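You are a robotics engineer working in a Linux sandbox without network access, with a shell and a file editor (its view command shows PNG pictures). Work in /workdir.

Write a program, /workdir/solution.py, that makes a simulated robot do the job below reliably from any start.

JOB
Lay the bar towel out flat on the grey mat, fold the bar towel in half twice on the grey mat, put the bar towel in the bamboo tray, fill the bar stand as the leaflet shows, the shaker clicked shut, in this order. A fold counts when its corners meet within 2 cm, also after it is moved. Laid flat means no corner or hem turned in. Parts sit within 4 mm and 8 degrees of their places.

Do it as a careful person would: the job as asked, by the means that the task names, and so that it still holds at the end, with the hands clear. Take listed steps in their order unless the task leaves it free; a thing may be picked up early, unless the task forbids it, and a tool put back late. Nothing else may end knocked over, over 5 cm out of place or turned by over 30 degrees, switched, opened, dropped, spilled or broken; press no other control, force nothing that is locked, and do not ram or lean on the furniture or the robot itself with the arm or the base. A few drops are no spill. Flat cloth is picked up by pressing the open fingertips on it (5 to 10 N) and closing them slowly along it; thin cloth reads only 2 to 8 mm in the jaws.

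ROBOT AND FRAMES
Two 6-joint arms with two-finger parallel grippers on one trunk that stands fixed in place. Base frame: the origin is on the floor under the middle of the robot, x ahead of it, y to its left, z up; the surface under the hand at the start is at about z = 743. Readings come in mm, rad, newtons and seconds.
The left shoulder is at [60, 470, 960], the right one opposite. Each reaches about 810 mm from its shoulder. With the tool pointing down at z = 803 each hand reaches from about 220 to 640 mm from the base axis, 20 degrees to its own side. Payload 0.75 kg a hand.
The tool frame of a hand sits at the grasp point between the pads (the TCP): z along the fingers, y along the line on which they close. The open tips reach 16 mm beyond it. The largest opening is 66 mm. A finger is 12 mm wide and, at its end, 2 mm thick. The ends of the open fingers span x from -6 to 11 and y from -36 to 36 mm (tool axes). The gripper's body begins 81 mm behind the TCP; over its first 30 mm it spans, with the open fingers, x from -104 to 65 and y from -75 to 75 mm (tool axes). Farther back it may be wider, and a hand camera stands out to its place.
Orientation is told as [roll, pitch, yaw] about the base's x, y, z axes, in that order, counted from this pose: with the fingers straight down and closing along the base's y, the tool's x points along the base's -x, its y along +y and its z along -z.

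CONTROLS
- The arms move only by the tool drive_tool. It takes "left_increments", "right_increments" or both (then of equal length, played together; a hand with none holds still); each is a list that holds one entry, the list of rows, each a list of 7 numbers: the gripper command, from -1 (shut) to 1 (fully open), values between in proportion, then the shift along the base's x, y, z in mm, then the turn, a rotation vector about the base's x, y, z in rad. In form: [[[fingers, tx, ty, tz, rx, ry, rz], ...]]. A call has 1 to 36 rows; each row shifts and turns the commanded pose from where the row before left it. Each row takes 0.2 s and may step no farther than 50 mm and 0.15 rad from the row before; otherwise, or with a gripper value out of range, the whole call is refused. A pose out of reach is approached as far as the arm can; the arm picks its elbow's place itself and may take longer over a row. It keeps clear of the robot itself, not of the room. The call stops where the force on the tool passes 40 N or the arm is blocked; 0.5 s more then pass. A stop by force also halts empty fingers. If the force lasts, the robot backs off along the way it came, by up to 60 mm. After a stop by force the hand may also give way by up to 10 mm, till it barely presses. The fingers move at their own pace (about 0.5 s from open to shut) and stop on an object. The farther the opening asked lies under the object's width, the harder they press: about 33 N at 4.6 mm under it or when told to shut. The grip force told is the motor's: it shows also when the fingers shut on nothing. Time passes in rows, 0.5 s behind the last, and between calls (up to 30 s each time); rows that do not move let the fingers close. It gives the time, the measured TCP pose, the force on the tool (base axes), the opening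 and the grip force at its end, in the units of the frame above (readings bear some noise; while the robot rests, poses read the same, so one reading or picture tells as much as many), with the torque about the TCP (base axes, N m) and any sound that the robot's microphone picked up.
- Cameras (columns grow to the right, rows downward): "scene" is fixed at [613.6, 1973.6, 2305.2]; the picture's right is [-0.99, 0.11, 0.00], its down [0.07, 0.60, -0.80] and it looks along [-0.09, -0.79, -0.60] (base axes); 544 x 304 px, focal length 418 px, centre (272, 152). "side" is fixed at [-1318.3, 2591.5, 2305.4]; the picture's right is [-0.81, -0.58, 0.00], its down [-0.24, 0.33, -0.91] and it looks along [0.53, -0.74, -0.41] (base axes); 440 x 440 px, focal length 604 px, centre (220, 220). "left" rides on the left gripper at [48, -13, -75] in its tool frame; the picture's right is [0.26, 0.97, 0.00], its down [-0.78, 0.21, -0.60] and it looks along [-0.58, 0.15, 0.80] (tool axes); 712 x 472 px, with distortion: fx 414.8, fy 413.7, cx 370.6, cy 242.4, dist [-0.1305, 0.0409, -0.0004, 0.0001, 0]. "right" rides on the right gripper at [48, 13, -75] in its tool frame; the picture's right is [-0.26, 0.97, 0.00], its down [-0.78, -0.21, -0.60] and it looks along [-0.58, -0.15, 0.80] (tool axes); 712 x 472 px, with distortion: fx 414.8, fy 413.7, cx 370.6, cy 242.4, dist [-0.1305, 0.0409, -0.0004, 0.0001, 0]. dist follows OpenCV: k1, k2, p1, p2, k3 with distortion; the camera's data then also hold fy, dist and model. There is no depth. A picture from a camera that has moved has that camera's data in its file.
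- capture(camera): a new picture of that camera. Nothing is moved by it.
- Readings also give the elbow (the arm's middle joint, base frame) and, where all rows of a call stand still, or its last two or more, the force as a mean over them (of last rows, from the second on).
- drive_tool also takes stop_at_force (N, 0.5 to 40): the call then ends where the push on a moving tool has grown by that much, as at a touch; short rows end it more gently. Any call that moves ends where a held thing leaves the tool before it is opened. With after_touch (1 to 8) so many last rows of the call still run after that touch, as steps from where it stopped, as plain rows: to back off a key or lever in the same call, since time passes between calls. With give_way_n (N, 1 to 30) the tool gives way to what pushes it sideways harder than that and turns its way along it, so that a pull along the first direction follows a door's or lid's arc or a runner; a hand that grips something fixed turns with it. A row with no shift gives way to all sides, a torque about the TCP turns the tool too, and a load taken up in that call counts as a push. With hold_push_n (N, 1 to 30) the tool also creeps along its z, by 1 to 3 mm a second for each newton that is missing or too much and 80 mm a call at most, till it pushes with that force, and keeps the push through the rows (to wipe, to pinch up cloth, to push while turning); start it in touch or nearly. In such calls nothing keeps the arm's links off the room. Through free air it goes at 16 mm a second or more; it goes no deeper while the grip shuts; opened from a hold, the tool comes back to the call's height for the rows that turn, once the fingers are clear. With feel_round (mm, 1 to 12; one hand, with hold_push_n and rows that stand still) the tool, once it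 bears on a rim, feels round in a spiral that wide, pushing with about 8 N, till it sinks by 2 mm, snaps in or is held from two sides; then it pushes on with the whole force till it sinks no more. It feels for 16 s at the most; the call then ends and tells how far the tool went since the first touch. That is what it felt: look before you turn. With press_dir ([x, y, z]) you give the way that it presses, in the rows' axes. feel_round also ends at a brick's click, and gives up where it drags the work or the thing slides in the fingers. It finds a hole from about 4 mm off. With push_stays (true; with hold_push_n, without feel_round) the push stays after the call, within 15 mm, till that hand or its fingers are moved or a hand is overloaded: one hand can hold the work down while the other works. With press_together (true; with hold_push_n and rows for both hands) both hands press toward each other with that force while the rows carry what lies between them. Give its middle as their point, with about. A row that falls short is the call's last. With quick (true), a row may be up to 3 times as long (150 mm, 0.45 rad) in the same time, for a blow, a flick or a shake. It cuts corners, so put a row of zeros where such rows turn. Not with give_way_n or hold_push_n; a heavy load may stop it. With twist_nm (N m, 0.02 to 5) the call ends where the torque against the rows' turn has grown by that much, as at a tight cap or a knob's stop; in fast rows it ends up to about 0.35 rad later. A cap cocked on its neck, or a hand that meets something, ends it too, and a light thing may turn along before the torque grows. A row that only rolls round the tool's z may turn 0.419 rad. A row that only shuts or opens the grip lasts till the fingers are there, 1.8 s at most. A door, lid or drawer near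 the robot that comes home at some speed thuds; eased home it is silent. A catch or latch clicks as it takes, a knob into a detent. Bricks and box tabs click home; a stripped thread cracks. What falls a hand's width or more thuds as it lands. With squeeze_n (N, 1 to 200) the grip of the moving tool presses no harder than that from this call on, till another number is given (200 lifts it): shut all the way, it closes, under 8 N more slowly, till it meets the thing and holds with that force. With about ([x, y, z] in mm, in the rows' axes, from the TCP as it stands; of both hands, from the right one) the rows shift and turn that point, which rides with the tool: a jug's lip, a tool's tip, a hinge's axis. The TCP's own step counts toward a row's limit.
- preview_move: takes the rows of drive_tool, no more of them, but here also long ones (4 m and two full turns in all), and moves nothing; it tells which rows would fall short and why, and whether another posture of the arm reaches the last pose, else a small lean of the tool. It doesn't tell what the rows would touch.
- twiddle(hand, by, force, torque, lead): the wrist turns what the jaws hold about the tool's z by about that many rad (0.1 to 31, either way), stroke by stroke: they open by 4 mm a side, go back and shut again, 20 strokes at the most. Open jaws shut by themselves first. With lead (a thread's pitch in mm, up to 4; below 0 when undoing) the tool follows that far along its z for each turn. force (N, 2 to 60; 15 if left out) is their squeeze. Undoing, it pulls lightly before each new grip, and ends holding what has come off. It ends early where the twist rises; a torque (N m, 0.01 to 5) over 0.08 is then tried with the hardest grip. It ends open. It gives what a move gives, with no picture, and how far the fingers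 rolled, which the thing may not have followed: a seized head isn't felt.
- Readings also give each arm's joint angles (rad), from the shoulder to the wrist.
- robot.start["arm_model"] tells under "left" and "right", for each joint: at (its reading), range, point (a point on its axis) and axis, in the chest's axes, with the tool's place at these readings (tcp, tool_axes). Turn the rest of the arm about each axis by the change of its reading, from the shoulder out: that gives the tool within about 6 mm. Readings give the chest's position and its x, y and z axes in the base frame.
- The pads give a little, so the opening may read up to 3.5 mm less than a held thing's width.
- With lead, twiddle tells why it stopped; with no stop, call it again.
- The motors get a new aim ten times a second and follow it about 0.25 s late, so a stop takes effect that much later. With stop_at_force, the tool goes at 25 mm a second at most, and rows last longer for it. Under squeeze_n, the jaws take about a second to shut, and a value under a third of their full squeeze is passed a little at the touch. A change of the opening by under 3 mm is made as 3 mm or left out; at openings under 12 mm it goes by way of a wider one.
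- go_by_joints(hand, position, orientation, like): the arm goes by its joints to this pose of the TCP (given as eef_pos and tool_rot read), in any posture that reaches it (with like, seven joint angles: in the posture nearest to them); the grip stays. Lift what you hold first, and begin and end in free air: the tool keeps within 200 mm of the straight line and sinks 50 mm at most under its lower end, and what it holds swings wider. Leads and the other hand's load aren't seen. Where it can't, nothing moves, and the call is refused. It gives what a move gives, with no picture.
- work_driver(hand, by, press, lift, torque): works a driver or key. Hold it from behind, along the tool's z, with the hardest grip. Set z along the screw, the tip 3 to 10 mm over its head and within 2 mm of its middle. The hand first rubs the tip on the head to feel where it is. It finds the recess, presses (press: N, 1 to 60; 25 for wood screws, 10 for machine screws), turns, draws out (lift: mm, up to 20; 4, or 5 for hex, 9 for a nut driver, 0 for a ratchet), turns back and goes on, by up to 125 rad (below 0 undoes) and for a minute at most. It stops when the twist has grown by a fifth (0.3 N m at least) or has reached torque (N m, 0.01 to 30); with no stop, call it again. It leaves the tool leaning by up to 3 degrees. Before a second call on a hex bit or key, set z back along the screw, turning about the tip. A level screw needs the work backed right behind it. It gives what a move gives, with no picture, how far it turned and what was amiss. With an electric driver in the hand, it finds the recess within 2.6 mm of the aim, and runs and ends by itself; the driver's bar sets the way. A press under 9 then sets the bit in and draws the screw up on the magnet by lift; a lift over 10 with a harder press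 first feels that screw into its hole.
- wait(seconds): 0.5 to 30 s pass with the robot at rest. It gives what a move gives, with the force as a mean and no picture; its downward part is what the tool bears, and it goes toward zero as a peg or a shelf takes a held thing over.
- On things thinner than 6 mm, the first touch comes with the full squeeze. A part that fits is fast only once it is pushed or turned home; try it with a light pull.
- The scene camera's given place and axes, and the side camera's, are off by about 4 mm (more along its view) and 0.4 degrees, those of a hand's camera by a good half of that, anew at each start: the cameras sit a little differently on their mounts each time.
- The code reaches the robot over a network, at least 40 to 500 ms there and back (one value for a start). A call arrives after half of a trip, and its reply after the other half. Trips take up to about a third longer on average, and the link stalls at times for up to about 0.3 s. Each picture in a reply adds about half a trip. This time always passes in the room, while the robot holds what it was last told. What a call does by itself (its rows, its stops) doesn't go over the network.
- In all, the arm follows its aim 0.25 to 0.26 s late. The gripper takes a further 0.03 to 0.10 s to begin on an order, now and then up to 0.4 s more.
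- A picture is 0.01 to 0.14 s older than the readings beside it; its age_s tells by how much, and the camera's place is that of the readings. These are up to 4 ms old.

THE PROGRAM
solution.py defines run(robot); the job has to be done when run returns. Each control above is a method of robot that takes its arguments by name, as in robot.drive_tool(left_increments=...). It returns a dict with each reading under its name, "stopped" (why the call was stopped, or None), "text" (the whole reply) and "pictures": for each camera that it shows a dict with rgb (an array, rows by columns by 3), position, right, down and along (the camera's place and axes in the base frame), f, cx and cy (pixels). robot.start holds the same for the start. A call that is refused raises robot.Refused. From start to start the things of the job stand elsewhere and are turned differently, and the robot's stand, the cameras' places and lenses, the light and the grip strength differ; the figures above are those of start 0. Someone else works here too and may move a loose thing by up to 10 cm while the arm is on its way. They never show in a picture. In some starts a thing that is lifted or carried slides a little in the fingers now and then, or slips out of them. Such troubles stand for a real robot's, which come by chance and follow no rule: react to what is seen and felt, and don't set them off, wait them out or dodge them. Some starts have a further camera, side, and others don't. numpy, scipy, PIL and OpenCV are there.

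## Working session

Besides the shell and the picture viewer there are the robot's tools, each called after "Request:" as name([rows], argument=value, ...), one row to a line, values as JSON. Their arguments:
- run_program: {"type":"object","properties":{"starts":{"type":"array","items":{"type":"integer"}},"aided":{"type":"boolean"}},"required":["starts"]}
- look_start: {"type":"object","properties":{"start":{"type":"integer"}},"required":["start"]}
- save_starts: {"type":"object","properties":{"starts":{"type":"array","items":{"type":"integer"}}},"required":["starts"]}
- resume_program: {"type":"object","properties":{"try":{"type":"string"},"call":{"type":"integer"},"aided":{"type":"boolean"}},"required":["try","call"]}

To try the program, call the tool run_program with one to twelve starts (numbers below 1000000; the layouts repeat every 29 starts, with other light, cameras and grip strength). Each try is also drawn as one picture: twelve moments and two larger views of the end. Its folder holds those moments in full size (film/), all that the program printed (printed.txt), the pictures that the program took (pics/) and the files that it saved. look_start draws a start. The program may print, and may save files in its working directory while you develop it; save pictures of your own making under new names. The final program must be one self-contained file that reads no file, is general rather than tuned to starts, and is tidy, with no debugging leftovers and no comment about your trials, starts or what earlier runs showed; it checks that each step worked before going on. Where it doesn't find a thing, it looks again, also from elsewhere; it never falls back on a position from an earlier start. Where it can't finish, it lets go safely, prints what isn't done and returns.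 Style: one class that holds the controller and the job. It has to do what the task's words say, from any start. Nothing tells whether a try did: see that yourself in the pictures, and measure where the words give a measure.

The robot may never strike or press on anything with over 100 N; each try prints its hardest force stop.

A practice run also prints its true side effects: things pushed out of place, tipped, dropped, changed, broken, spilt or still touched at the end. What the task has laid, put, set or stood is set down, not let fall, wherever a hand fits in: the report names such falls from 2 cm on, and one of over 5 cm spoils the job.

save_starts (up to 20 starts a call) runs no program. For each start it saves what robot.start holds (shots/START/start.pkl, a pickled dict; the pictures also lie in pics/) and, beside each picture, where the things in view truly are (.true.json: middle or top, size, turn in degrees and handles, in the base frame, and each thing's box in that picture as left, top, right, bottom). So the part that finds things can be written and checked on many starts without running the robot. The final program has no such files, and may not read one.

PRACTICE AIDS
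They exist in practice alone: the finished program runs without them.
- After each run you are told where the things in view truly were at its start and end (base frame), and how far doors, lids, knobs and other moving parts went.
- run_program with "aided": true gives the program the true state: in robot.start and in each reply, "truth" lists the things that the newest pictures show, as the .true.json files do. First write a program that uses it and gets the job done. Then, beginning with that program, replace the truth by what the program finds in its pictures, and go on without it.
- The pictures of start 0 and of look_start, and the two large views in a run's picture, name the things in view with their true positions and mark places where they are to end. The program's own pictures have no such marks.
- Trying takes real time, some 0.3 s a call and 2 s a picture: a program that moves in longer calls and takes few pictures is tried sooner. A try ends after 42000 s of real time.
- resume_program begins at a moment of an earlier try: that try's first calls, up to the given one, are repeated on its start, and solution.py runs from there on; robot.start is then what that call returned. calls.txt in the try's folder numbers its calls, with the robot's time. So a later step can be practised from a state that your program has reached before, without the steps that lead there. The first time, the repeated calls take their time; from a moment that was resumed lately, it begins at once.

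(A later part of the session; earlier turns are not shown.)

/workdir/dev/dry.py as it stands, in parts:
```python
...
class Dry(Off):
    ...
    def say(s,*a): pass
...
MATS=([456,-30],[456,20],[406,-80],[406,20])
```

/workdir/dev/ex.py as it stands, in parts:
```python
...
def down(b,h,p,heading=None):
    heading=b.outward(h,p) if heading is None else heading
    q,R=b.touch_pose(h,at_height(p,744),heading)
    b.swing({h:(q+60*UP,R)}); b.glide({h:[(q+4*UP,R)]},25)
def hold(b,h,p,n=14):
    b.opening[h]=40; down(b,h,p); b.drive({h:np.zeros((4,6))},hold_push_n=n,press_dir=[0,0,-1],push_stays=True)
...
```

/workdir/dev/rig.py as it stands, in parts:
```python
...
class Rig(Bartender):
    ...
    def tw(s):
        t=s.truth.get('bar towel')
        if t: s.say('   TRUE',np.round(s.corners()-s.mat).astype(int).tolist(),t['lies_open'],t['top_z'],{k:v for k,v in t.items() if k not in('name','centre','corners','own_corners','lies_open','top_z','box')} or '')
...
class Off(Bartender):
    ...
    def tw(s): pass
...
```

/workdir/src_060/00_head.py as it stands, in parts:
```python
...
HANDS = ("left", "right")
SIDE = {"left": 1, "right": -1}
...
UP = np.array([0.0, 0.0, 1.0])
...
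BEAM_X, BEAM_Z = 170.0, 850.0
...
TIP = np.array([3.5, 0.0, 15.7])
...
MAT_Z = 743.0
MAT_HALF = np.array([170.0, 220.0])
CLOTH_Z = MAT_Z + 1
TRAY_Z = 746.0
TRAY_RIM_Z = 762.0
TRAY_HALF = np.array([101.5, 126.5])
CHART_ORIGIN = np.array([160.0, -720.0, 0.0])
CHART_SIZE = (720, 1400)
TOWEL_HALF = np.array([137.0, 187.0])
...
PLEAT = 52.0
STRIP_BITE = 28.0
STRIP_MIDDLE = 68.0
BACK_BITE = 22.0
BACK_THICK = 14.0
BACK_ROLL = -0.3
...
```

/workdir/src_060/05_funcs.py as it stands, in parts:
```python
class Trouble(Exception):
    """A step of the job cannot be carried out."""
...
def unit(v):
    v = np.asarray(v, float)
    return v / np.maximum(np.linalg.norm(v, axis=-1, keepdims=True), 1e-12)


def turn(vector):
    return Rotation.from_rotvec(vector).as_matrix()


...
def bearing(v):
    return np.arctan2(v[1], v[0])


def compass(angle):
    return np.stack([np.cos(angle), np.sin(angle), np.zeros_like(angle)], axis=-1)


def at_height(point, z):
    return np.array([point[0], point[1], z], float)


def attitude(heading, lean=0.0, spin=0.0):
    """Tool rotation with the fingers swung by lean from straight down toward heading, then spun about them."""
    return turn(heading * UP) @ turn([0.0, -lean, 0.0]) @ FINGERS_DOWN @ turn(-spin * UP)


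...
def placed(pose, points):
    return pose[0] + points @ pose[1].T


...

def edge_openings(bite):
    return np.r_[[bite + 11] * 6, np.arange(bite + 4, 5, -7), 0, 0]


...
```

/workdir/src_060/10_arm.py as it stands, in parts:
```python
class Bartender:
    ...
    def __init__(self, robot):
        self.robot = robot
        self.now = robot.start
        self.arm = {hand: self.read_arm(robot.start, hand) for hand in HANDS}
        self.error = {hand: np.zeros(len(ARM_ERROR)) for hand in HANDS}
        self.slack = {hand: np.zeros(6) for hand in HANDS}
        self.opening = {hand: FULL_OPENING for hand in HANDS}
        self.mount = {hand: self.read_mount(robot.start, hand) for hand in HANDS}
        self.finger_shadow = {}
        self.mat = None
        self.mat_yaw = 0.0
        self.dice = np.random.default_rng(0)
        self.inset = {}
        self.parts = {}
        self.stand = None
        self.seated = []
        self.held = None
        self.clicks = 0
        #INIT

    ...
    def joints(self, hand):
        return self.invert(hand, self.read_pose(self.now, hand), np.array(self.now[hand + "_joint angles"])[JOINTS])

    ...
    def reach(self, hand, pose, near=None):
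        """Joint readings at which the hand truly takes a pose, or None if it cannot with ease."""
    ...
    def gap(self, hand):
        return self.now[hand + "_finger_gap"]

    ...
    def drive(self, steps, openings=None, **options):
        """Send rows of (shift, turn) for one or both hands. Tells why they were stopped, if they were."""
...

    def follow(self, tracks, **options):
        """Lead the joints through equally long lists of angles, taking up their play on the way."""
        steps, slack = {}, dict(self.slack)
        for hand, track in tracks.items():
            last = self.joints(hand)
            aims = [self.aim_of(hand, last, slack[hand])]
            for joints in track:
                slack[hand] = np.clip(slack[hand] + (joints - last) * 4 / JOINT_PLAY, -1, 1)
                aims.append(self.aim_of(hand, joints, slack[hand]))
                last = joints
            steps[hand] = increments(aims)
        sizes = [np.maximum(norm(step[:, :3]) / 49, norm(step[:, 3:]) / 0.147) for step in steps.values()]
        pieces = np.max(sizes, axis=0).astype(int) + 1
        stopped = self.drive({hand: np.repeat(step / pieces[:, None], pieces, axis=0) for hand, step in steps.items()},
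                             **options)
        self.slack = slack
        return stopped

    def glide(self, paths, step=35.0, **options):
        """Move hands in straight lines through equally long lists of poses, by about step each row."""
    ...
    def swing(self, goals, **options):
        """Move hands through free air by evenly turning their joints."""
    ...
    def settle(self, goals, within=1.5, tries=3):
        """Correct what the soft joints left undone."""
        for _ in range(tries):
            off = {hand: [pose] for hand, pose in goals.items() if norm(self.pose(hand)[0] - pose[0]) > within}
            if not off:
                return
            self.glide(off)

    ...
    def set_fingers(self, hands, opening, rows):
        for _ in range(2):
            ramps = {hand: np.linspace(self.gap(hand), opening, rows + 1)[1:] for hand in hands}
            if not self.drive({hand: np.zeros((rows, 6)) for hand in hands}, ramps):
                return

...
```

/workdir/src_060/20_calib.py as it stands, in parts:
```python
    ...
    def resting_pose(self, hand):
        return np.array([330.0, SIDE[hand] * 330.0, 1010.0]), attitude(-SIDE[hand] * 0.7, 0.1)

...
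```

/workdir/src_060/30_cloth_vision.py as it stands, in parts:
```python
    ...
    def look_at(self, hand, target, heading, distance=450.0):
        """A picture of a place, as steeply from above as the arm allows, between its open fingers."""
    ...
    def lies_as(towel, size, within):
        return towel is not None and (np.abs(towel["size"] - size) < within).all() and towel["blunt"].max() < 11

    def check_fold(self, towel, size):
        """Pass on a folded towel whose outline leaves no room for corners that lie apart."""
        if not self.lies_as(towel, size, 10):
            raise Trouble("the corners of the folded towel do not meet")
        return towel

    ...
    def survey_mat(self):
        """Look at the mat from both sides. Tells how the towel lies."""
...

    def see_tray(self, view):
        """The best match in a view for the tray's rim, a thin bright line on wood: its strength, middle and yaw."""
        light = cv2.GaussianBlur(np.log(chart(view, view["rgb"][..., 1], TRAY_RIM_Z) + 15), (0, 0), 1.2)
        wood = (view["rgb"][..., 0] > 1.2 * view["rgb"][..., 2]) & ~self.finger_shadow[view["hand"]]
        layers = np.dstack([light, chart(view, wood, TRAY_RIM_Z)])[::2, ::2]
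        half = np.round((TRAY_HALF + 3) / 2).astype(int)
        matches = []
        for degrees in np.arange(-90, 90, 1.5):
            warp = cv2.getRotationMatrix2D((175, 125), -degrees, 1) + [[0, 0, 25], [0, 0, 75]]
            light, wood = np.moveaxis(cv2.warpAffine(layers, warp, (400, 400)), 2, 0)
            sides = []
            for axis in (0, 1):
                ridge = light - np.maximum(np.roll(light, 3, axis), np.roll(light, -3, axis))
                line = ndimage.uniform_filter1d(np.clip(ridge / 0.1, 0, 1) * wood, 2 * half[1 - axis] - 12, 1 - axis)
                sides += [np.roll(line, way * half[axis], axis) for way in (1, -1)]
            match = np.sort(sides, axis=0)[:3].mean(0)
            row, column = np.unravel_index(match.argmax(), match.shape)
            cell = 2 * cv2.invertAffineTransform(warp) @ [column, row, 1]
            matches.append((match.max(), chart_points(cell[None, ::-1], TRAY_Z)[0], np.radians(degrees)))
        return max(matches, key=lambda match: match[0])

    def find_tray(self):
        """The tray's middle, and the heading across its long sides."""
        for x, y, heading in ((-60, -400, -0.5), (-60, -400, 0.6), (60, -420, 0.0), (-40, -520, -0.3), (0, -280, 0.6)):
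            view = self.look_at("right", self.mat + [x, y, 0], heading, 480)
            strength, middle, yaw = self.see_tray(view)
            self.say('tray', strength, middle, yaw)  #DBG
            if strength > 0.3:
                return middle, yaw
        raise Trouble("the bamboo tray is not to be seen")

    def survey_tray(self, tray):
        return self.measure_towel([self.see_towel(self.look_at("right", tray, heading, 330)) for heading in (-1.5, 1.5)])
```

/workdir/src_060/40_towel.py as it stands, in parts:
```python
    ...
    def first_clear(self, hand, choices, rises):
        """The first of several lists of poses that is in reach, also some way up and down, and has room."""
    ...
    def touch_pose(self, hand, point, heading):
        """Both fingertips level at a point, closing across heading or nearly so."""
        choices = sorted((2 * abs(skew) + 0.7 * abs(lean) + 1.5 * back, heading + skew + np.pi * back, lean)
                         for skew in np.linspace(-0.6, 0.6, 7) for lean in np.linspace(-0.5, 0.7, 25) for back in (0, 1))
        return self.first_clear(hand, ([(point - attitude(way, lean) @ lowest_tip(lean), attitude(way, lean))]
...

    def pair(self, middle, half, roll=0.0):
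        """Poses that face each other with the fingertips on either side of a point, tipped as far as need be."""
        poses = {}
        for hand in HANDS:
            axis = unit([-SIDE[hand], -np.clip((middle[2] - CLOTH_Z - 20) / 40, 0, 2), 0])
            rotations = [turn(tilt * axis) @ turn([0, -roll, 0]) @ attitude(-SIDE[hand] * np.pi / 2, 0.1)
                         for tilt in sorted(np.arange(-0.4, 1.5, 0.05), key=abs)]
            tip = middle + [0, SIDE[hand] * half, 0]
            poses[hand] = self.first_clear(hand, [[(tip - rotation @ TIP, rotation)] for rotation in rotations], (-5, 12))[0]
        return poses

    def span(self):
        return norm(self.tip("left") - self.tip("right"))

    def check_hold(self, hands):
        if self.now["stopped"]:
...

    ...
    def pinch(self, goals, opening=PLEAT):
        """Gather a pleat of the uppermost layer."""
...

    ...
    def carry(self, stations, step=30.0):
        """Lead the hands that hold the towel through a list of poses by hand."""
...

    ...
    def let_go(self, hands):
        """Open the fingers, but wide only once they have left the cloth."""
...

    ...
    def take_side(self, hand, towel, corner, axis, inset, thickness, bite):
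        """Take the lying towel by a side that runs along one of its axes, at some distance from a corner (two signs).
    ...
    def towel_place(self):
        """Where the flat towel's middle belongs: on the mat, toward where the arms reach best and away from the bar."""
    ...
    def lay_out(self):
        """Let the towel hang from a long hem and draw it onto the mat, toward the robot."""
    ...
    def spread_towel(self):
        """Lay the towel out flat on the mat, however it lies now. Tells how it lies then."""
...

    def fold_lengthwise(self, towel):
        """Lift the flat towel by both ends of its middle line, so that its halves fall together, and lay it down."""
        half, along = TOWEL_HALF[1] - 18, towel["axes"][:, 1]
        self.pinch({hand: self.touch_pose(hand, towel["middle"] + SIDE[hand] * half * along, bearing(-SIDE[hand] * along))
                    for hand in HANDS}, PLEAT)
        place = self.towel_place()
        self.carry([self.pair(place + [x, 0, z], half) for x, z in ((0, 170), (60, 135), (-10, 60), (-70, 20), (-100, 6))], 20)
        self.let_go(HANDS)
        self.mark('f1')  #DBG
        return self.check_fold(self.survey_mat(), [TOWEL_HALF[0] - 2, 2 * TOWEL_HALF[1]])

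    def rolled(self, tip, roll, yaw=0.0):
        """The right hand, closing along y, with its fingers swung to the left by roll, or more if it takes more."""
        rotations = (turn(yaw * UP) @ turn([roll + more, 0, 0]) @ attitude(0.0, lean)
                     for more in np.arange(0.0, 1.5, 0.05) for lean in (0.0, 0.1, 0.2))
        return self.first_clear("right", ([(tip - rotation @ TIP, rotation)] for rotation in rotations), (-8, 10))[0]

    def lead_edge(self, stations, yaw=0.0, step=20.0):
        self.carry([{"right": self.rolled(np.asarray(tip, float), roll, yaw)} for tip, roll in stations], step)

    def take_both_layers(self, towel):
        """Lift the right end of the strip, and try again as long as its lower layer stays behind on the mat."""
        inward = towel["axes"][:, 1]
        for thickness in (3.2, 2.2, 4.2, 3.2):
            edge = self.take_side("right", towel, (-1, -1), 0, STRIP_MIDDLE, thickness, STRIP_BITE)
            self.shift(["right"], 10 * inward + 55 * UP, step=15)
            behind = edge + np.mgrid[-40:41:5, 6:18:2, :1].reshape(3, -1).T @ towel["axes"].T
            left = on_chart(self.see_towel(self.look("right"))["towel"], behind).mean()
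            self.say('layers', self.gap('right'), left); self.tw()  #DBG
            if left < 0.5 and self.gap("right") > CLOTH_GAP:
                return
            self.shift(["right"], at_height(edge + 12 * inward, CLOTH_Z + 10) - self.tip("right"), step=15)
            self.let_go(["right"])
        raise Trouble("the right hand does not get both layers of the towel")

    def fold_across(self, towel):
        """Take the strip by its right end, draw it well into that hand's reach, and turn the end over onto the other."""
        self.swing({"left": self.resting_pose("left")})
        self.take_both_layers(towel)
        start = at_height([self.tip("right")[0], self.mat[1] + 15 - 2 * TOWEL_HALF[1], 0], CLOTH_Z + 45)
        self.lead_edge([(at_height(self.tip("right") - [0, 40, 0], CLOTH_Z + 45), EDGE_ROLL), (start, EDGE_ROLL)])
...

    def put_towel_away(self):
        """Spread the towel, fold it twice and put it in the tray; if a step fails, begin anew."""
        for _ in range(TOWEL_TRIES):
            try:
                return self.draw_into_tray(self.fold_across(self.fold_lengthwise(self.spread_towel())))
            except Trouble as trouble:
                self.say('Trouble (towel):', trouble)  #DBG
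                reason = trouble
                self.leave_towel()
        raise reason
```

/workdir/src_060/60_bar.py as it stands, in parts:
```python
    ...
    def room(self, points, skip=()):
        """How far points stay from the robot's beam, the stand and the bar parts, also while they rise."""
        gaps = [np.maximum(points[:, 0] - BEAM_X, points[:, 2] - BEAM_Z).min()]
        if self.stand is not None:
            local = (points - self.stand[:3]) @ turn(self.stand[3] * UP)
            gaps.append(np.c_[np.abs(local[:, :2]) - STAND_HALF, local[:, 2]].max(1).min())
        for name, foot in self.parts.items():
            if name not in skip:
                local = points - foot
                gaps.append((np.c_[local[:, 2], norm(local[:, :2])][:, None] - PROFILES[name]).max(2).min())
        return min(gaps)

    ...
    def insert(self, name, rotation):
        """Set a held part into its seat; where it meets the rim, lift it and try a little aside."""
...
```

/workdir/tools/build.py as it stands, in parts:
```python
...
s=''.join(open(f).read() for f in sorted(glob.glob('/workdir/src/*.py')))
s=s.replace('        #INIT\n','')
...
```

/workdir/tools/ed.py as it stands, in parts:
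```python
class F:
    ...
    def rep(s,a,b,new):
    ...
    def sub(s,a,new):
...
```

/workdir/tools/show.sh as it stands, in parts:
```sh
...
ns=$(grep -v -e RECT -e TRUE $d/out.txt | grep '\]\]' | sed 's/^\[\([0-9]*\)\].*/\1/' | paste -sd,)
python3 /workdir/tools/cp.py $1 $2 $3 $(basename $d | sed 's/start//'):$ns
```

View /workdir/view/a.jpg

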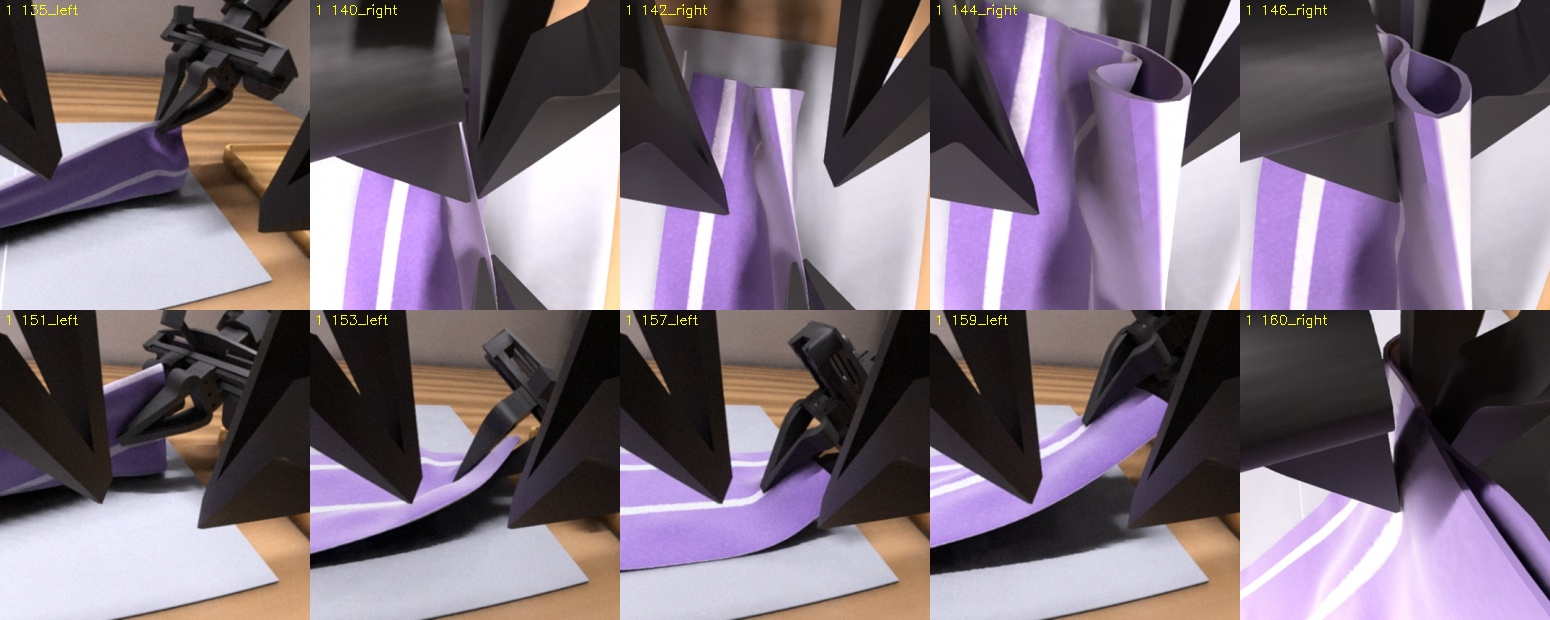

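```bash
cd /workdir
cat tools/ed.py tools/build.py; cat src/50_bar_vision.py | sed -n 1,213p
```

```text
class F:
    def __init__(s,p): s.p='/workdir/src/'+p; s.s=open(s.p).read()
    def rep(s,a,b,new):
        i=s.s.index(a); j=s.s.index(b,i+1) if b else len(s.s); s.s=s.s[:i]+new+s.s[j:]; return s.save()
    def sub(s,a,new):
        assert a in s.s,a
        s.s=s.s.replace(a,new); return s.save()
    def save(s): open(s.p,'w').write(s.s); return s
import glob,sys,re
s=''.join(open(f).read() for f in sorted(glob.glob('/workdir/src/*.py')))
s=s.replace('        #INIT\n','')
open('/workdir/dev/job.py','w').write(s)
if len(sys.argv)>1:
    s=re.sub(r'(?m)^.*#DBG\n','',s)
    open(sys.argv[1],'w').write(s)

    # ------------------------------------------------------------------ seeing the bar parts

    def fingers_in(self, view):
        """The pixels of a view that its own hand's fingers hide."""
        if view["gap"] > FULL_OPENING - 2:
            return self.finger_shadow[view["hand"]]
        shape, mask = hand_shape(view["gap"]), np.zeros(view["rgb"].shape[:2], np.uint8)
        for side in (1, -1):
            finger = shape[(shape[:, 2] > -56) & (side * shape[:, 1] > 0)]
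            cv2.fillConvexPoly(mask, cv2.convexHull(project(view, placed(view["tool"], finger)).astype(np.int32)), 1)
        return grow(mask, 4)

    def see_edges(self, view):
        """Add to a view its colour gradients, and how clearly an edge runs through each pixel (as a double angle)."""
        if "slopes" not in view:
            image = cv2.GaussianBlur(np.log(view["rgb"].astype(np.float32) + 25), (0, 0), 1.0)
            dx, dy = view["slopes"] = [cv2.Sobel(image, -1, *order) / 8 for order in ((1, 0), (0, 1))]
            tensor = np.dstack([(dx * dx - dy * dy).sum(2), 2 * (dx * dy).sum(2), (dx * dx + dy * dy).sum(2)])
            tensor = cv2.GaussianBlur(tensor, (0, 0), 0.8)
            gold = np.clip((-0.22 - magenta(view["rgb"])) / 0.12, 0, 1)
            dark = np.clip((0.55 - view["rgb"].max(2) / np.percentile(view["rgb"].max(2), 65)) / 0.15, 0, 1)
            clear = ~self.fingers_in(view)
            view["cues"] = (np.dstack([tensor[..., :2] / (tensor[..., 2:] + 0.0025), gold, dark, clear])
                            * clear[..., None]).astype(np.float32)
        return view

    @staticmethod
    def traced(view, points, tangents):
        """Pixels and normals of edge points."""
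        pixels = project(view, points)
        return pixels, unit(project(view, points + 0.2 * tangents) - pixels)[:, ::-1] * [-1, 1]

    def likeness(self, views, name, profile, feet):
        """How well the views agree that a round shape stands at each place of a small patch."""
        middle = feet.mean(0)
        total, weight = 0.0, 0.7
        for view in views:
            if in_picture(view, project(view, middle + profile[-1, 0] / 2 * UP), -20):
                points, tangents = silhouette(profile, view["eye"] - middle)
                angles = 2 * bearing(self.traced(view, points + middle, tangents)[1].T)
                core = np.linspace(0, profile[-1, 0] * UP, 8)
                pixels = project(view, feet[:, None] + np.r_[core, points]).astype(np.float32)
                inner, cues = np.split(cv2.remap(self.see_edges(view)["cues"], pixels, None, cv2.INTER_LINEAR), [8], 1)
                gold, dark = inner[..., 2].mean(1), inner[..., 3].mean(1)
                tone = {"bottle": dark - gold, "muddler": 0.5 - gold, "hole": 0.5 - gold}.get(name, gold)
                seen = cues[..., 4].mean(1)
                total += (cues[..., 0] * np.cos(angles) + cues[..., 1] * np.sin(angles)).mean(1) + 0.25 * tone * seen
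                weight += seen
        return np.broadcast_to(total / weight, len(feet))

    def likeness_map(self, views, name, profile, grid):
        tiles = [np.split(band, band.shape[1] // 20, axis=1) for band in np.split(grid, len(grid) // 20)]
        return np.block([[self.likeness(views, name, profile, tile.reshape(-1, 3)).reshape(20, 20) for tile in band]
                         for band in tiles])

    def in_sight(self, eye, points, ignore):
        """Whether points are hidden neither by the stand's top nor by a part."""
        crossing = eye + (points - eye) * (self.stand[2] - eye[2]) / (points[:, 2:] - eye[2])
        aside = (np.abs((crossing - self.stand[:3]) @ turn(self.stand[3] * UP))[:, :2] > STAND_HALF).any(1)
        seen = aside | (points[:, 2] > self.stand[2] - 6)
        for name, foot in self.parts.items():
            if name not in ignore:
                seen &= ~hidden_by(PROFILES[name], eye - foot, points - foot)
        return seen

    def fit_edges(self, views, model, values, freedom, ignore=(), enough=20):
        """Adjust the values of a model, which tells its edge points for a view, till they lie on the views' edges.

        Tells the values and the share of points that met an edge.
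        """
        first = values = np.array(values, float)
        for reach in (7.0, 3.0, 1.5):
            found = []
            for view in views:
                points, tangents, place = model(view, values)
                spots = place(values, points)
                pixels, normals = self.traced(view, spots, place(values, points + tangents) - spots)
                keep = in_picture(view, pixels) & (sample(self.see_edges(view)["cues"][..., 4], pixels) > 0.9)
                keep &= self.in_sight(view["eye"], spots, ignore)
                if keep.sum() < 8:
                    continue
                pixels, normals, scale = pixels[keep], normals[keep], view["f"] / norm(spots[keep] - view["eye"])
                steps = np.linspace(-1, 1, 61)
                probes = (pixels[:, None] + (reach * scale + 1)[:, None, None] * steps[:, None] * normals[:, None])
                dx, dy = (cv2.remap(slope, probes.astype(np.float32), None, cv2.INTER_CUBIC) for slope in view["slopes"])
                nx, ny = normals.T[..., None, None]
                strength = (norm(dx * nx + dy * ny) - norm(dy * nx - dx * ny)) * (1 - 0.4 * steps ** 2)
                hits = probes[np.arange(len(probes)), strength.argmax(1)]
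                found.append((view, points[keep], hits, normals, np.clip(strength.max(1) / 0.05, 0, 1), 0.5 + 0.4 * scale))
            if not found:
                return first, 0.0

            def misses(values):
                return np.concatenate([((project(view, place(values, points)) - hits) * normals).sum(1) / blur
                                       for view, points, hits, normals, _, blur in found])

            trust = np.concatenate([entry[4] for entry in found])
            values = least_squares(lambda v: np.r_[trust * soften(misses(v), reach / 2), (v - first) / freedom], values).x
        return values, (trust * (np.abs(misses(values)) < 1.3)).sum() / max(len(trust), enough)

    def fit_part(self, views, name, foot, rise=0.05):
        """The exact place of an upright part that stands near foot, and how well it fits there."""
        def model(view, foot):
            return *silhouette(PROFILES[name], view["eye"] - foot), np.add

        return self.fit_edges(views, model, foot, [20, 20, rise], [name])

    def side_view(self, place):
        """A picture of a place from the right hand, shifted so that it agrees with the left one about the stand."""
        station = self.mat + [40, -20, 190]
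        self.swing({"right": self.aloft("right", station, attitude(bearing(place - station), 0.45))})
        view = self.look("right")
        stand, quality = self.fit_stand([view], self.stand)
        shift = place - stand[:3] - turn((stand - self.stand)[3] * UP) @ (place - self.stand[:3])
        self.say('side', shift, quality)  #DBG
        return dict(view, eye=view["eye"] + shift) if quality > GOOD_FIT else view

    def fit_held(self, name, place):
        """See from two sides how a part has shifted and tipped in the fingers, and note its pose in the tool frame."""
        views, grip = [self.side_view(place), self.look("left")], GRIPS[name][0] * UP
        tool, pivots = self.pose("left"), np.array([[0, 1, 0], np.cross([0, 1, 0], self.held[1][:, 2])])

        def pose(values):
            rotation = turn(values[3:] @ pivots) @ self.held[1]
            return placed(self.held, grip) + values[:3] - rotation @ grip, rotation

        def model(view, values):
            foot, rotation = pose(values)
            eye = ((view["eye"] - tool[0]) @ tool[1] - foot) @ rotation
            return *silhouette(PROFILES[name], eye), lambda values, points: placed(tool, placed(pose(values), points))

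        near, far = (self.fit_edges(views, model, np.zeros(5), freedom, [name])
                     for freedom in np.outer([1, 4], [1, 0.4, 0.7, 0.015, 0.006]))
        self.held = pose(far[0] if far[1] > near[1] + 0.06 else near[0])
        self.say('held', near[0] * [1, 1, 1, 57, 57], near[1], far[0] * [1, 1, 1, 57, 57], far[1], self.off(name, placed(tool, placed(self.held, PROFILES[name][-1, 0] / 2 * UP)) - PROFILES[name][-1, 0] / 2 * UP), 57 * (tool[1] @ self.held[1])[:2, 2], self.tr(name).get('tilt'))  #DBG

    def fit_stand(self, views, stand):
        """The exact x, y, z and yaw of the stand's top, and how well it fits there."""
        pieces = [(ring(0, radius)[0] + [along, 0, 0], ring(0, radius)[1]) for along, radius in HOLES.values()]
        corners = np.array([[1, 1, 0], [1, -1, 0], [-1, -1, 0], [-1, 1, 0]]) * [*STAND_HALF, 0]
        pieces += [(np.linspace(a, b, 14)[1:-1], np.tile(unit(b - a), (12, 1))) for a, b in zip(corners, np.roll(corners, 1, 0))]

        def place(values, points):
            return points @ turn(-values[3] * UP) + values[:3]

        return self.fit_edges(views, lambda *_: (*map(np.concatenate, zip(*pieces)), place), stand, [20, 20, 1, 0.2],
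                              enough=80)

    def search_stand(self, views, grid):
        """Find the stand by its holes and by the parts that are in them."""
        maps = [self.likeness_map(views, name, PROFILES[name], grid + (STAND_Z - TABLE_Z - GRIPS[name][1]) * UP)
                if name in self.seated else self.likeness_map(views, "hole", np.array([[STAND_Z - TABLE_Z, radius]]), grid)
                for name, (_, radius) in HOLES.items()]
        yaws = np.radians(np.arange(0, 360, 2))
        votes = np.array([sum(ndimage.shift(likeness, -along / 3 * compass(yaw)[:2], order=1)
                              for likeness, (along, _) in zip(maps, HOLES.values())) for yaw in yaws])
        best = np.unravel_index(votes.argmax(), votes.shape)
        self.stand = np.r_[grid[best[1:]][:2], STAND_Z, yaws[best[0]]]
        for name in self.seated:
            self.parts[name] = self.seat(name)

    def search_bar(self, views):
        """Find the stand and the loose parts anywhere beside the mat. Tells the names of what was not found."""
        x, y = np.mgrid[150:810:3, 60:720:3]
        grid = np.dstack([x, y + self.mat[1], np.full(x.shape, TABLE_Z)])
        self.search_stand(views, grid)
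        free = (np.abs((grid - self.stand[:3]) @ turn(self.stand[3] * UP))[..., :2] > STAND_HALF + 5).any(2)
        loose = [name for name in GRIPS if name not in self.seated]
        maps = {name: self.likeness_map(views, name, PROFILES[name], grid) for name in loose}
        while maps:
            name = max(maps, key=lambda name: (maps[name] * free).max())
            self.parts[name] = grid[np.unravel_index((maps.pop(name) * free).argmax(), free.shape)]
            free &= norm(grid - self.parts[name]) > PROFILES[name][:, 1].max() + 12
        quality = {}
        self.stand, quality["stand"] = self.fit_stand(views, self.stand)
        for name in loose:
            fits = [self.fit_part(views, name, self.parts[name])]
            if name == loose[0] and fits[0][1] < GOOD_FIT + 0.15:
                fits.append(self.fit_part(views, name, self.seat(name), 3))
            self.parts[name], quality[name] = max(fits, key=lambda fit: fit[1])
        self.say('bar', {n: round(100 * q) for n, q in quality.items()})  #DBG
        return [name for name in quality if quality[name] < GOOD_FIT]

    def survey_bar(self):
        """Look at the bar things from several sides, and from more if need be. Tells the names of what is missing."""
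        views = []
        self.swing({"right": self.resting_pose("right")})
        for stations in (((380, 360, 0.9), (380, 430, -0.6), (540, 380, 0.0), (450, 330, -1.3)),
                         ((560, 540, 0.4), (300, 560, 1.4), (290, 300, -1.8), (540, 200, -0.5))):
            views += [self.look_at("left", np.array([x, self.mat[1] + y, STAND_Z]), heading, 440) for x, y, heading in stations]
            missing = self.search_bar(views)
            if not missing:
                break
        return missing

    def see_label(self, views):
        """The heading of the bottle's label, a patch that is bluer than the glass below it."""
        out = compass(np.radians(np.arange(360)))
        total, weight = np.zeros((2, 360)), 0.02
        for view in views:
            foot = self.fit_part([view], "bottle", self.parts["bottle"])[0]
            points = foot + 15.5 * out + np.r_[8:23:2, 30:45:2][:, None, None] * UP
            pixels = project(view, points)
            blue = sample(np.log((view["rgb"][..., 2] + 10.0) / (view["rgb"][..., 0] + 10.0)), pixels)
            seen = np.maximum((unit((view["eye"] - foot) * [1, 1, 0]) * out).sum(1) - 0.4, 0)
            seen *= sample(view["cues"][..., 4], pixels).min(0) * self.in_sight(view["eye"], points[8], ["bottle"])
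            contrast = blue[8:].mean(0) - blue[:8].mean(0)
            total += seen * np.array([contrast, ndimage.gaussian_filter1d(contrast, 4, order=1, mode="wrap")])
            weight += seen
        contrast, slope = total / weight
        sides = np.roll(slope, LABEL_DEGREES // 2) - np.roll(slope, -(LABEL_DEGREES // 2))
        return np.radians((ndimage.uniform_filter1d(contrast, LABEL_DEGREES, mode="wrap") + 3 * sides).argmax())
```

```bash
cd /workdir && cat > /tmp/e.py <<'E'
import sys; sys.path.insert(0,'/workdir/tools')
from ed import F
F('00_head.py').sub("STRIP_BITE = 28.0\n","STRIP_LEAN = 0.25\n")
F('05_funcs.py').sub('''def edge_openings(bite):''','''def slanted(tip, roll, spin=0.0, lean=0.0, yaw=0.0, opening=0.0):
    """A pose with the fingers swung to the left by roll and ahead by lean, and the lower fingertip at a point.

    Without spin the fingers close along y, with a quarter turn along x.
    """
    rotation = turn(yaw * UP) @ turn([roll, 0, 0]) @ attitude(0.0, lean, -spin)
    return tip - rotation @ (TIP - [0, opening / 2, 0]), rotation


def edge_openings(bite):''')
a=F('10_arm.py')
a.sub("        self.stand = None\n","        self.tray = None\n        self.stand = None\n")
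F('60_bar.py').sub('''"""How far points stay from the robot's beam, the stand and the bar parts, also while they rise."""
        gaps = [np.maximum(points[:, 0] - BEAM_X, points[:, 2] - BEAM_Z).min()]
''','''"""How far points stay from the robot's beam, the tray's rim and the bar things, also while they rise."""
        gaps = [np.maximum(points[:, 0] - BEAM_X, points[:, 2] - BEAM_Z).min()]
        if self.tray is not None:
            beside = np.abs((np.abs((points - self.tray[0]) @ self.tray[1])[:, :2] - TRAY_HALF - 3).max(1)) - 3
            gaps.append(np.maximum(beside, points[:, 2] - TRAY_RIM_Z).min())
''')
v=F('30_cloth_vision.py')
v.sub('''"""The tray's middle, and the heading across its long sides."""''','''"""Note the pose of the tray's floor, with y along its long sides."""''')
v.sub('''                return middle, yaw
''','''                self.tray = middle, turn(yaw * UP)
                return
''')
v.sub('''    def see_tray(self, view):''','''    def survey_strip(self, begin, length):
        """Look at the strip's left part, which begins near a point. Tells the pose of its far left corner."""
        view = self.see_towel(self.look_at("left", at_height(begin + [0, length / 2, 0], CLOTH_Z), -1.45, 220 + 0.6 * length))
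        view["towel"][:, :int(begin[1] - CHART_ORIGIN[1])] = False
        self.swing({"left": self.resting_pose("left")})
        strip = self.check_fold(self.measure_towel([view, view]), [TOWEL_HALF[0] - 2, length], [12, 45])
        return strip["middle"] + strip["axes"][:, :2] @ strip["size"] / 2, strip["axes"]

    def see_tray(self, view):''')
v.sub('''def check_fold(self, towel, size):''','''def check_fold(self, towel, size, within=10):''').sub("self.lies_as(towel, size, 10)","self.lies_as(towel, size, within)")
t=F('40_towel.py')
t.rep("    def pair(self","    def span(",'''    def facing(self, hand, tip, roll=0.0):
        """A pose that faces the other hand with the fingertips at a point, tipped as far as need be."""
        axis = unit([-SIDE[hand], -np.clip((tip[2] - CLOTH_Z - 20) / 40, 0, 2), 0])
        rotations = [turn(tilt * axis) @ turn([0, -roll, 0]) @ attitude(-SIDE[hand] * np.pi / 2, 0.1)
                     for tilt in sorted(np.arange(-0.4, 1.5, 0.05), key=abs)]
        return self.first_clear(hand, [[(tip - rotation @ TIP, rotation)] for rotation in rotations], (-5, 12))[0]

    def pair(self, middle, half, roll=0.0):
        return {hand: self.facing(hand, middle + [0, SIDE[hand] * half, 0], roll) for hand in HANDS}

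''')
t.rep("    def fold_lengthwise","    def put_towel_away",'''    def fold_lengthwise(self, towel):
        """Lift the flat towel by both ends of its middle line, so that its halves fall together, and lay it down.

        The right hand keeps its hold.
        """
        along, left, right = towel["axes"][:, 1], TOWEL_HALF[1] - 18, 27 - TOWEL_HALF[1]
        self.pinch({"left": self.touch_pose("left", towel["middle"] + left * along, bearing(-along)),
                    "right": slanted(towel["middle"] + right * along + 3 * UP, 0.65, np.pi / 2)})
        place = at_height([max(self.mat[0] - 38, 405), self.towel_place()[1]], CLOTH_Z)
        self.carry([{"left": self.facing("left", place + [x, left, z]), "right": slanted(place + [x, right, z + 3], 0.65, np.pi / 2)}
                    for x, z in ((0, 170), (60, 135), (-10, 60), (-70, 20), (-100, 6))], 20)
        self.let_go(["left"])
        self.mark('f1')  #DBG

    def slant(self, hand, tip, roll, spin=0.0, lean=0.0, yaw=0.0):
        """A slanted pose, with the fingers swung farther away from the shoulder if it takes that."""
        return self.first_clear(hand, ([slanted(tip, roll - SIDE[hand] * more, spin, lean + ahead, yaw)]
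                                       for more in np.arange(0.0, 1.5, 0.05) for ahead in (0.0, 0.1)), (-8, 10))[0]

    def slide_to_middle(self):
        """Raise the strip's right end; while the left hand holds its back, the right one slides down to its middle."""
        low, yaw = at_height(self.tip("right"), MAT_Z), 0.3
        along = compass(yaw + np.pi / 2)
        self.carry([{"right": slanted(low + rise, 0.65, np.pi / 2, 0, part * yaw)}
                    for rise, part in (([15, 3, 46], 0.3), ([75, 18, 88], 1))], 15)
        high = self.tip("right")
        beside, away = (self.slant("left", high + y * along + z * UP, -1.0, np.pi / 2, 0, yaw) for y, z in ((29, 2), (70, 55)))
        self.opening["left"] = 48
        self.swing({"left": away})
        self.glide({"left": [beside]}, 12)
        self.settle({"left": beside}, 2.5, 1)
        self.set_fingers(["left"], 0, 5)
        self.check_hold(["left"])
        self.set_fingers(["right"], 34, 2)
        self.glide({"right": [slanted(high - 8 * along - 44 * UP, 0.9, np.pi / 2, 0, yaw)]}, 10)
        self.set_fingers(["right"], 0, 5)
        self.set_fingers(["left"], 30, 2)
        self.glide({"left": [away]}, 20)
        self.carry([{"right": slanted(low + place, 0.8, spin)} for place, spin in (([58, 0, 28], 0.9), ([50, -6, 8], 0.7))], 15)

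    def square_grip(self):
        """Let the strip's end rest on the lower finger, turn the right hand square to it and grip again."""
        tip = at_height(self.tip("right"), MAT_Z + 7)
        parts, openings = np.r_[0, 0, 0, np.linspace(0, 1, 7), [1] * 7], np.r_[8, 16, 24, [30] * 7, 24, 18, 12, 6, 0, 0, 0]
        track = [self.joints("right")]
        for part, opening in zip(parts, openings):
            track.append(self.reach("right", slanted(tip, 0.8, 0.7 * (1 - part), STRIP_LEAN * part, 0, opening), track[-1]))
            if track[-1] is None:
                raise Trouble("the right hand cannot turn at the towel's end")
        self.follow({"right": track[1:]}, openings={"right": openings})
        self.check_hold(["right"])

    def lead_edge(self, stations, lean=0.0, yaw=0.0, step=20.0):
        self.carry([{"right": self.slant("right", tip, roll, 0, lean, yaw)} for tip, roll in stations], step)

    def fold_across(self):
        """Draw the strip by its right end well into that hand's reach, and turn the end over onto the other."""
        tip = self.tip("right")
        corner, axes = self.survey_strip(tip + [0, 60, 0], 280)
        across, along, _ = (corner - tip) @ axes
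        bite = 2 * TOWEL_HALF[1] - along
        self.say('held', across, bite, self.gap('right')); self.look('right'); self.tw()  #DBG
        start = at_height([tip[0], self.mat[1] - MAT_HALF[1] + 14 - TOWEL_HALF[1] + bite], CLOTH_Z + 45)
        self.lead_edge([(at_height(tip - [0, 15, 0], start[2]), 0.7), (start, 0.7)], STRIP_LEAN)
        corner, axes = self.survey_strip(start + [0, along - 150, 0], 150)
        end = corner - axes @ [across, bite, 0]
        self.say('left end', end - self.mat, bearing(axes[:, 0])); self.tw()  #DBG
        arc = ((0.12, 90), (0.35, 120), (0.6, 110), (0.85, 65), (0.97, 30), (1, 16))
        self.lead_edge([(at_height(start + part * (end - start), CLOTH_Z + z), 0.55 - 1.1 * part) for part, z in arc],
                       STRIP_LEAN, bearing(axes[:, 0]))
        self.say('flipped', self.tip('right') - end, self.gap('right')); self.look('right'); self.tw()  #DBG
        self.set_fingers(["right"], 18, 2)
        self.glide({"right": [self.slant("right", end + [0, y, z], -0.5, 0, STRIP_LEAN)
                              for y, z in ((15, 24), (35, 45), (35, 90))]}, 12)
        self.mark('f2')  #DBG
        return self.check_fold(self.survey_mat(), TOWEL_HALF - [2, 3])

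    def draw_into_tray(self, towel):
        """Take the folded towel by its back and draw it over the rim, so low that its layers stay together."""
        self.swing({"left": self.resting_pose("left")})
        self.find_tray()
        self.take_side("right", towel, (-1, -1), 0, STRIP_MIDDLE, BACK_THICK, BACK_BITE)
        self.tw()  #DBG
        tips = placed(self.tray, np.array([[0, 90, 38], [0, -60, 23], [0, -80, 6]]))
        self.lead_edge([(tip, BACK_ROLL) for tip in (at_height(self.tip("right") - [0, 10, 0], tips[0, 2]), *tips)],
                       0, bearing(self.tray[1][:, 0]), 15)
        self.drive({"right": np.tile([0, -3, 1, 0, 0, 0], (4, 1))}, {"right": [12, 20, 28, 36]})
        self.rise(["right"], 60)
        self.mark('tray')  #DBG
        self.find_tray()
        towel = self.check_fold(self.survey_tray(), TOWEL_HALF - [2, 3])
        if (np.abs((towel["points"] - self.tray[0]) @ self.tray[1])[:, :2] > TRAY_HALF + 4).any():
            raise Trouble("the towel lies on the tray's rim")

''')
t.sub('''                return self.draw_into_tray(self.fold_across(self.fold_lengthwise(self.spread_towel())))
''','''                self.fold_lengthwise(self.spread_towel())
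                self.slide_to_middle()
                self.square_grip()
                return self.draw_into_tray(self.fold_across())
''')
v.sub("def survey_tray(self, tray):","def survey_tray(self):").sub('self.look_at("right", tray, heading, 330)','self.look_at("right", self.tray[0], heading, 330)')
a.sub('''    def follow(self, tracks, **options):''','''    def follow(self, tracks, openings=None, **options):''')
a.sub('''for hand, step in steps.items()},
                             **options)''','''for hand, step in steps.items()},
                             {hand: np.repeat(row, pieces) for hand, row in (openings or {}).items()}, **options)''')
E
python3 /tmp/e.py && python3 tools/build.py && cat > tools/dryall.py <<'E'
import sys; sys.path.insert(0,'/workdir/dev')
from dry import *
class D(Dry):
    def look(s,h): return {}
    def see_towel(s,v): return {'towel':np.zeros(CHART_SIZE)}
    def mark(s,n): pass
    def find_edge(s,hand,corner,along,inward,inset):
        s.look_at(hand,corner+inset/2*along,-SIDE[hand]*1.25,280); return corner+inset*along
    def measure_towel(s,v): pass
    def survey_strip(s,begin,length):
        s.S=dict(middle=begin+[0,length/2,0],axes=np.eye(3),size=np.array([135,length])); r=super().survey_strip(begin,length); s.S={}; return r
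    def check_fold(s,t,size,w=0): return {'points':s.tray[0][None]}|getattr(s,'S',{})
    def find_tray(s): pass
for m in MATS:
  for tr in ([-47,-380,0.1],[-82,-431,-0.1]):
    b=D(mat=m); b.tray=(at_height(b.mat[:2]+tr[:2],TRAY_Z),turn(tr[2]*UP)); P=b.towel_place()
    T=lambda mid,size: dict(middle=at_height(mid,CLOTH_Z),axes=np.eye(3),size=np.array(size,float))
    steps=[]
    for way in (1,-1):
      for ins in (16,):
        def f(way=way,ins=ins):
            b.survey_mat()
            for h in HANDS: b.inset[h]=ins; b.take_side(h,T(P,[274,374]),(way,SIDE[h]),1,ins,2.,26)
            b.lay_out()
        steps.append(f)
    steps+=[b.survey_mat,lambda:b.fold_lengthwise(T(P,[274,374])),b.slide_to_middle,b.square_grip,b.fold_across,lambda:b.draw_into_tray(T([P[0]-55,b.mat[1]-110],[135,184]))]
    for i,f in enumerate(steps):
        try: f()
        except Trouble as e: print(m,i,e,[(x.name,x.lineno) for x in traceback.extract_tb(e.__traceback__)][2:])
print('ok')
E
python3 tools/dryall.py
```

```text
[456, -30] 7 the right hand cannot get at the towel [('draw_into_tray', 1312), ('take_side', 1103), ('edge_path', 1029), ('first_clear', 971)]
[456, 20] 7 the right hand cannot get at the towel [('draw_into_tray', 1312), ('take_side', 1103), ('edge_path', 1029), ('first_clear', 971)]
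[406, -80] 7 the right hand cannot get at the towel [('draw_into_tray', 1312), ('take_side', 1103), ('edge_path', 1029), ('first_clear', 971)]
[406, 20] 7 the right hand cannot get at the towel [('draw_into_tray', 1312), ('take_side', 1103), ('edge_path', 1029), ('first_clear', 971)]
ok
```

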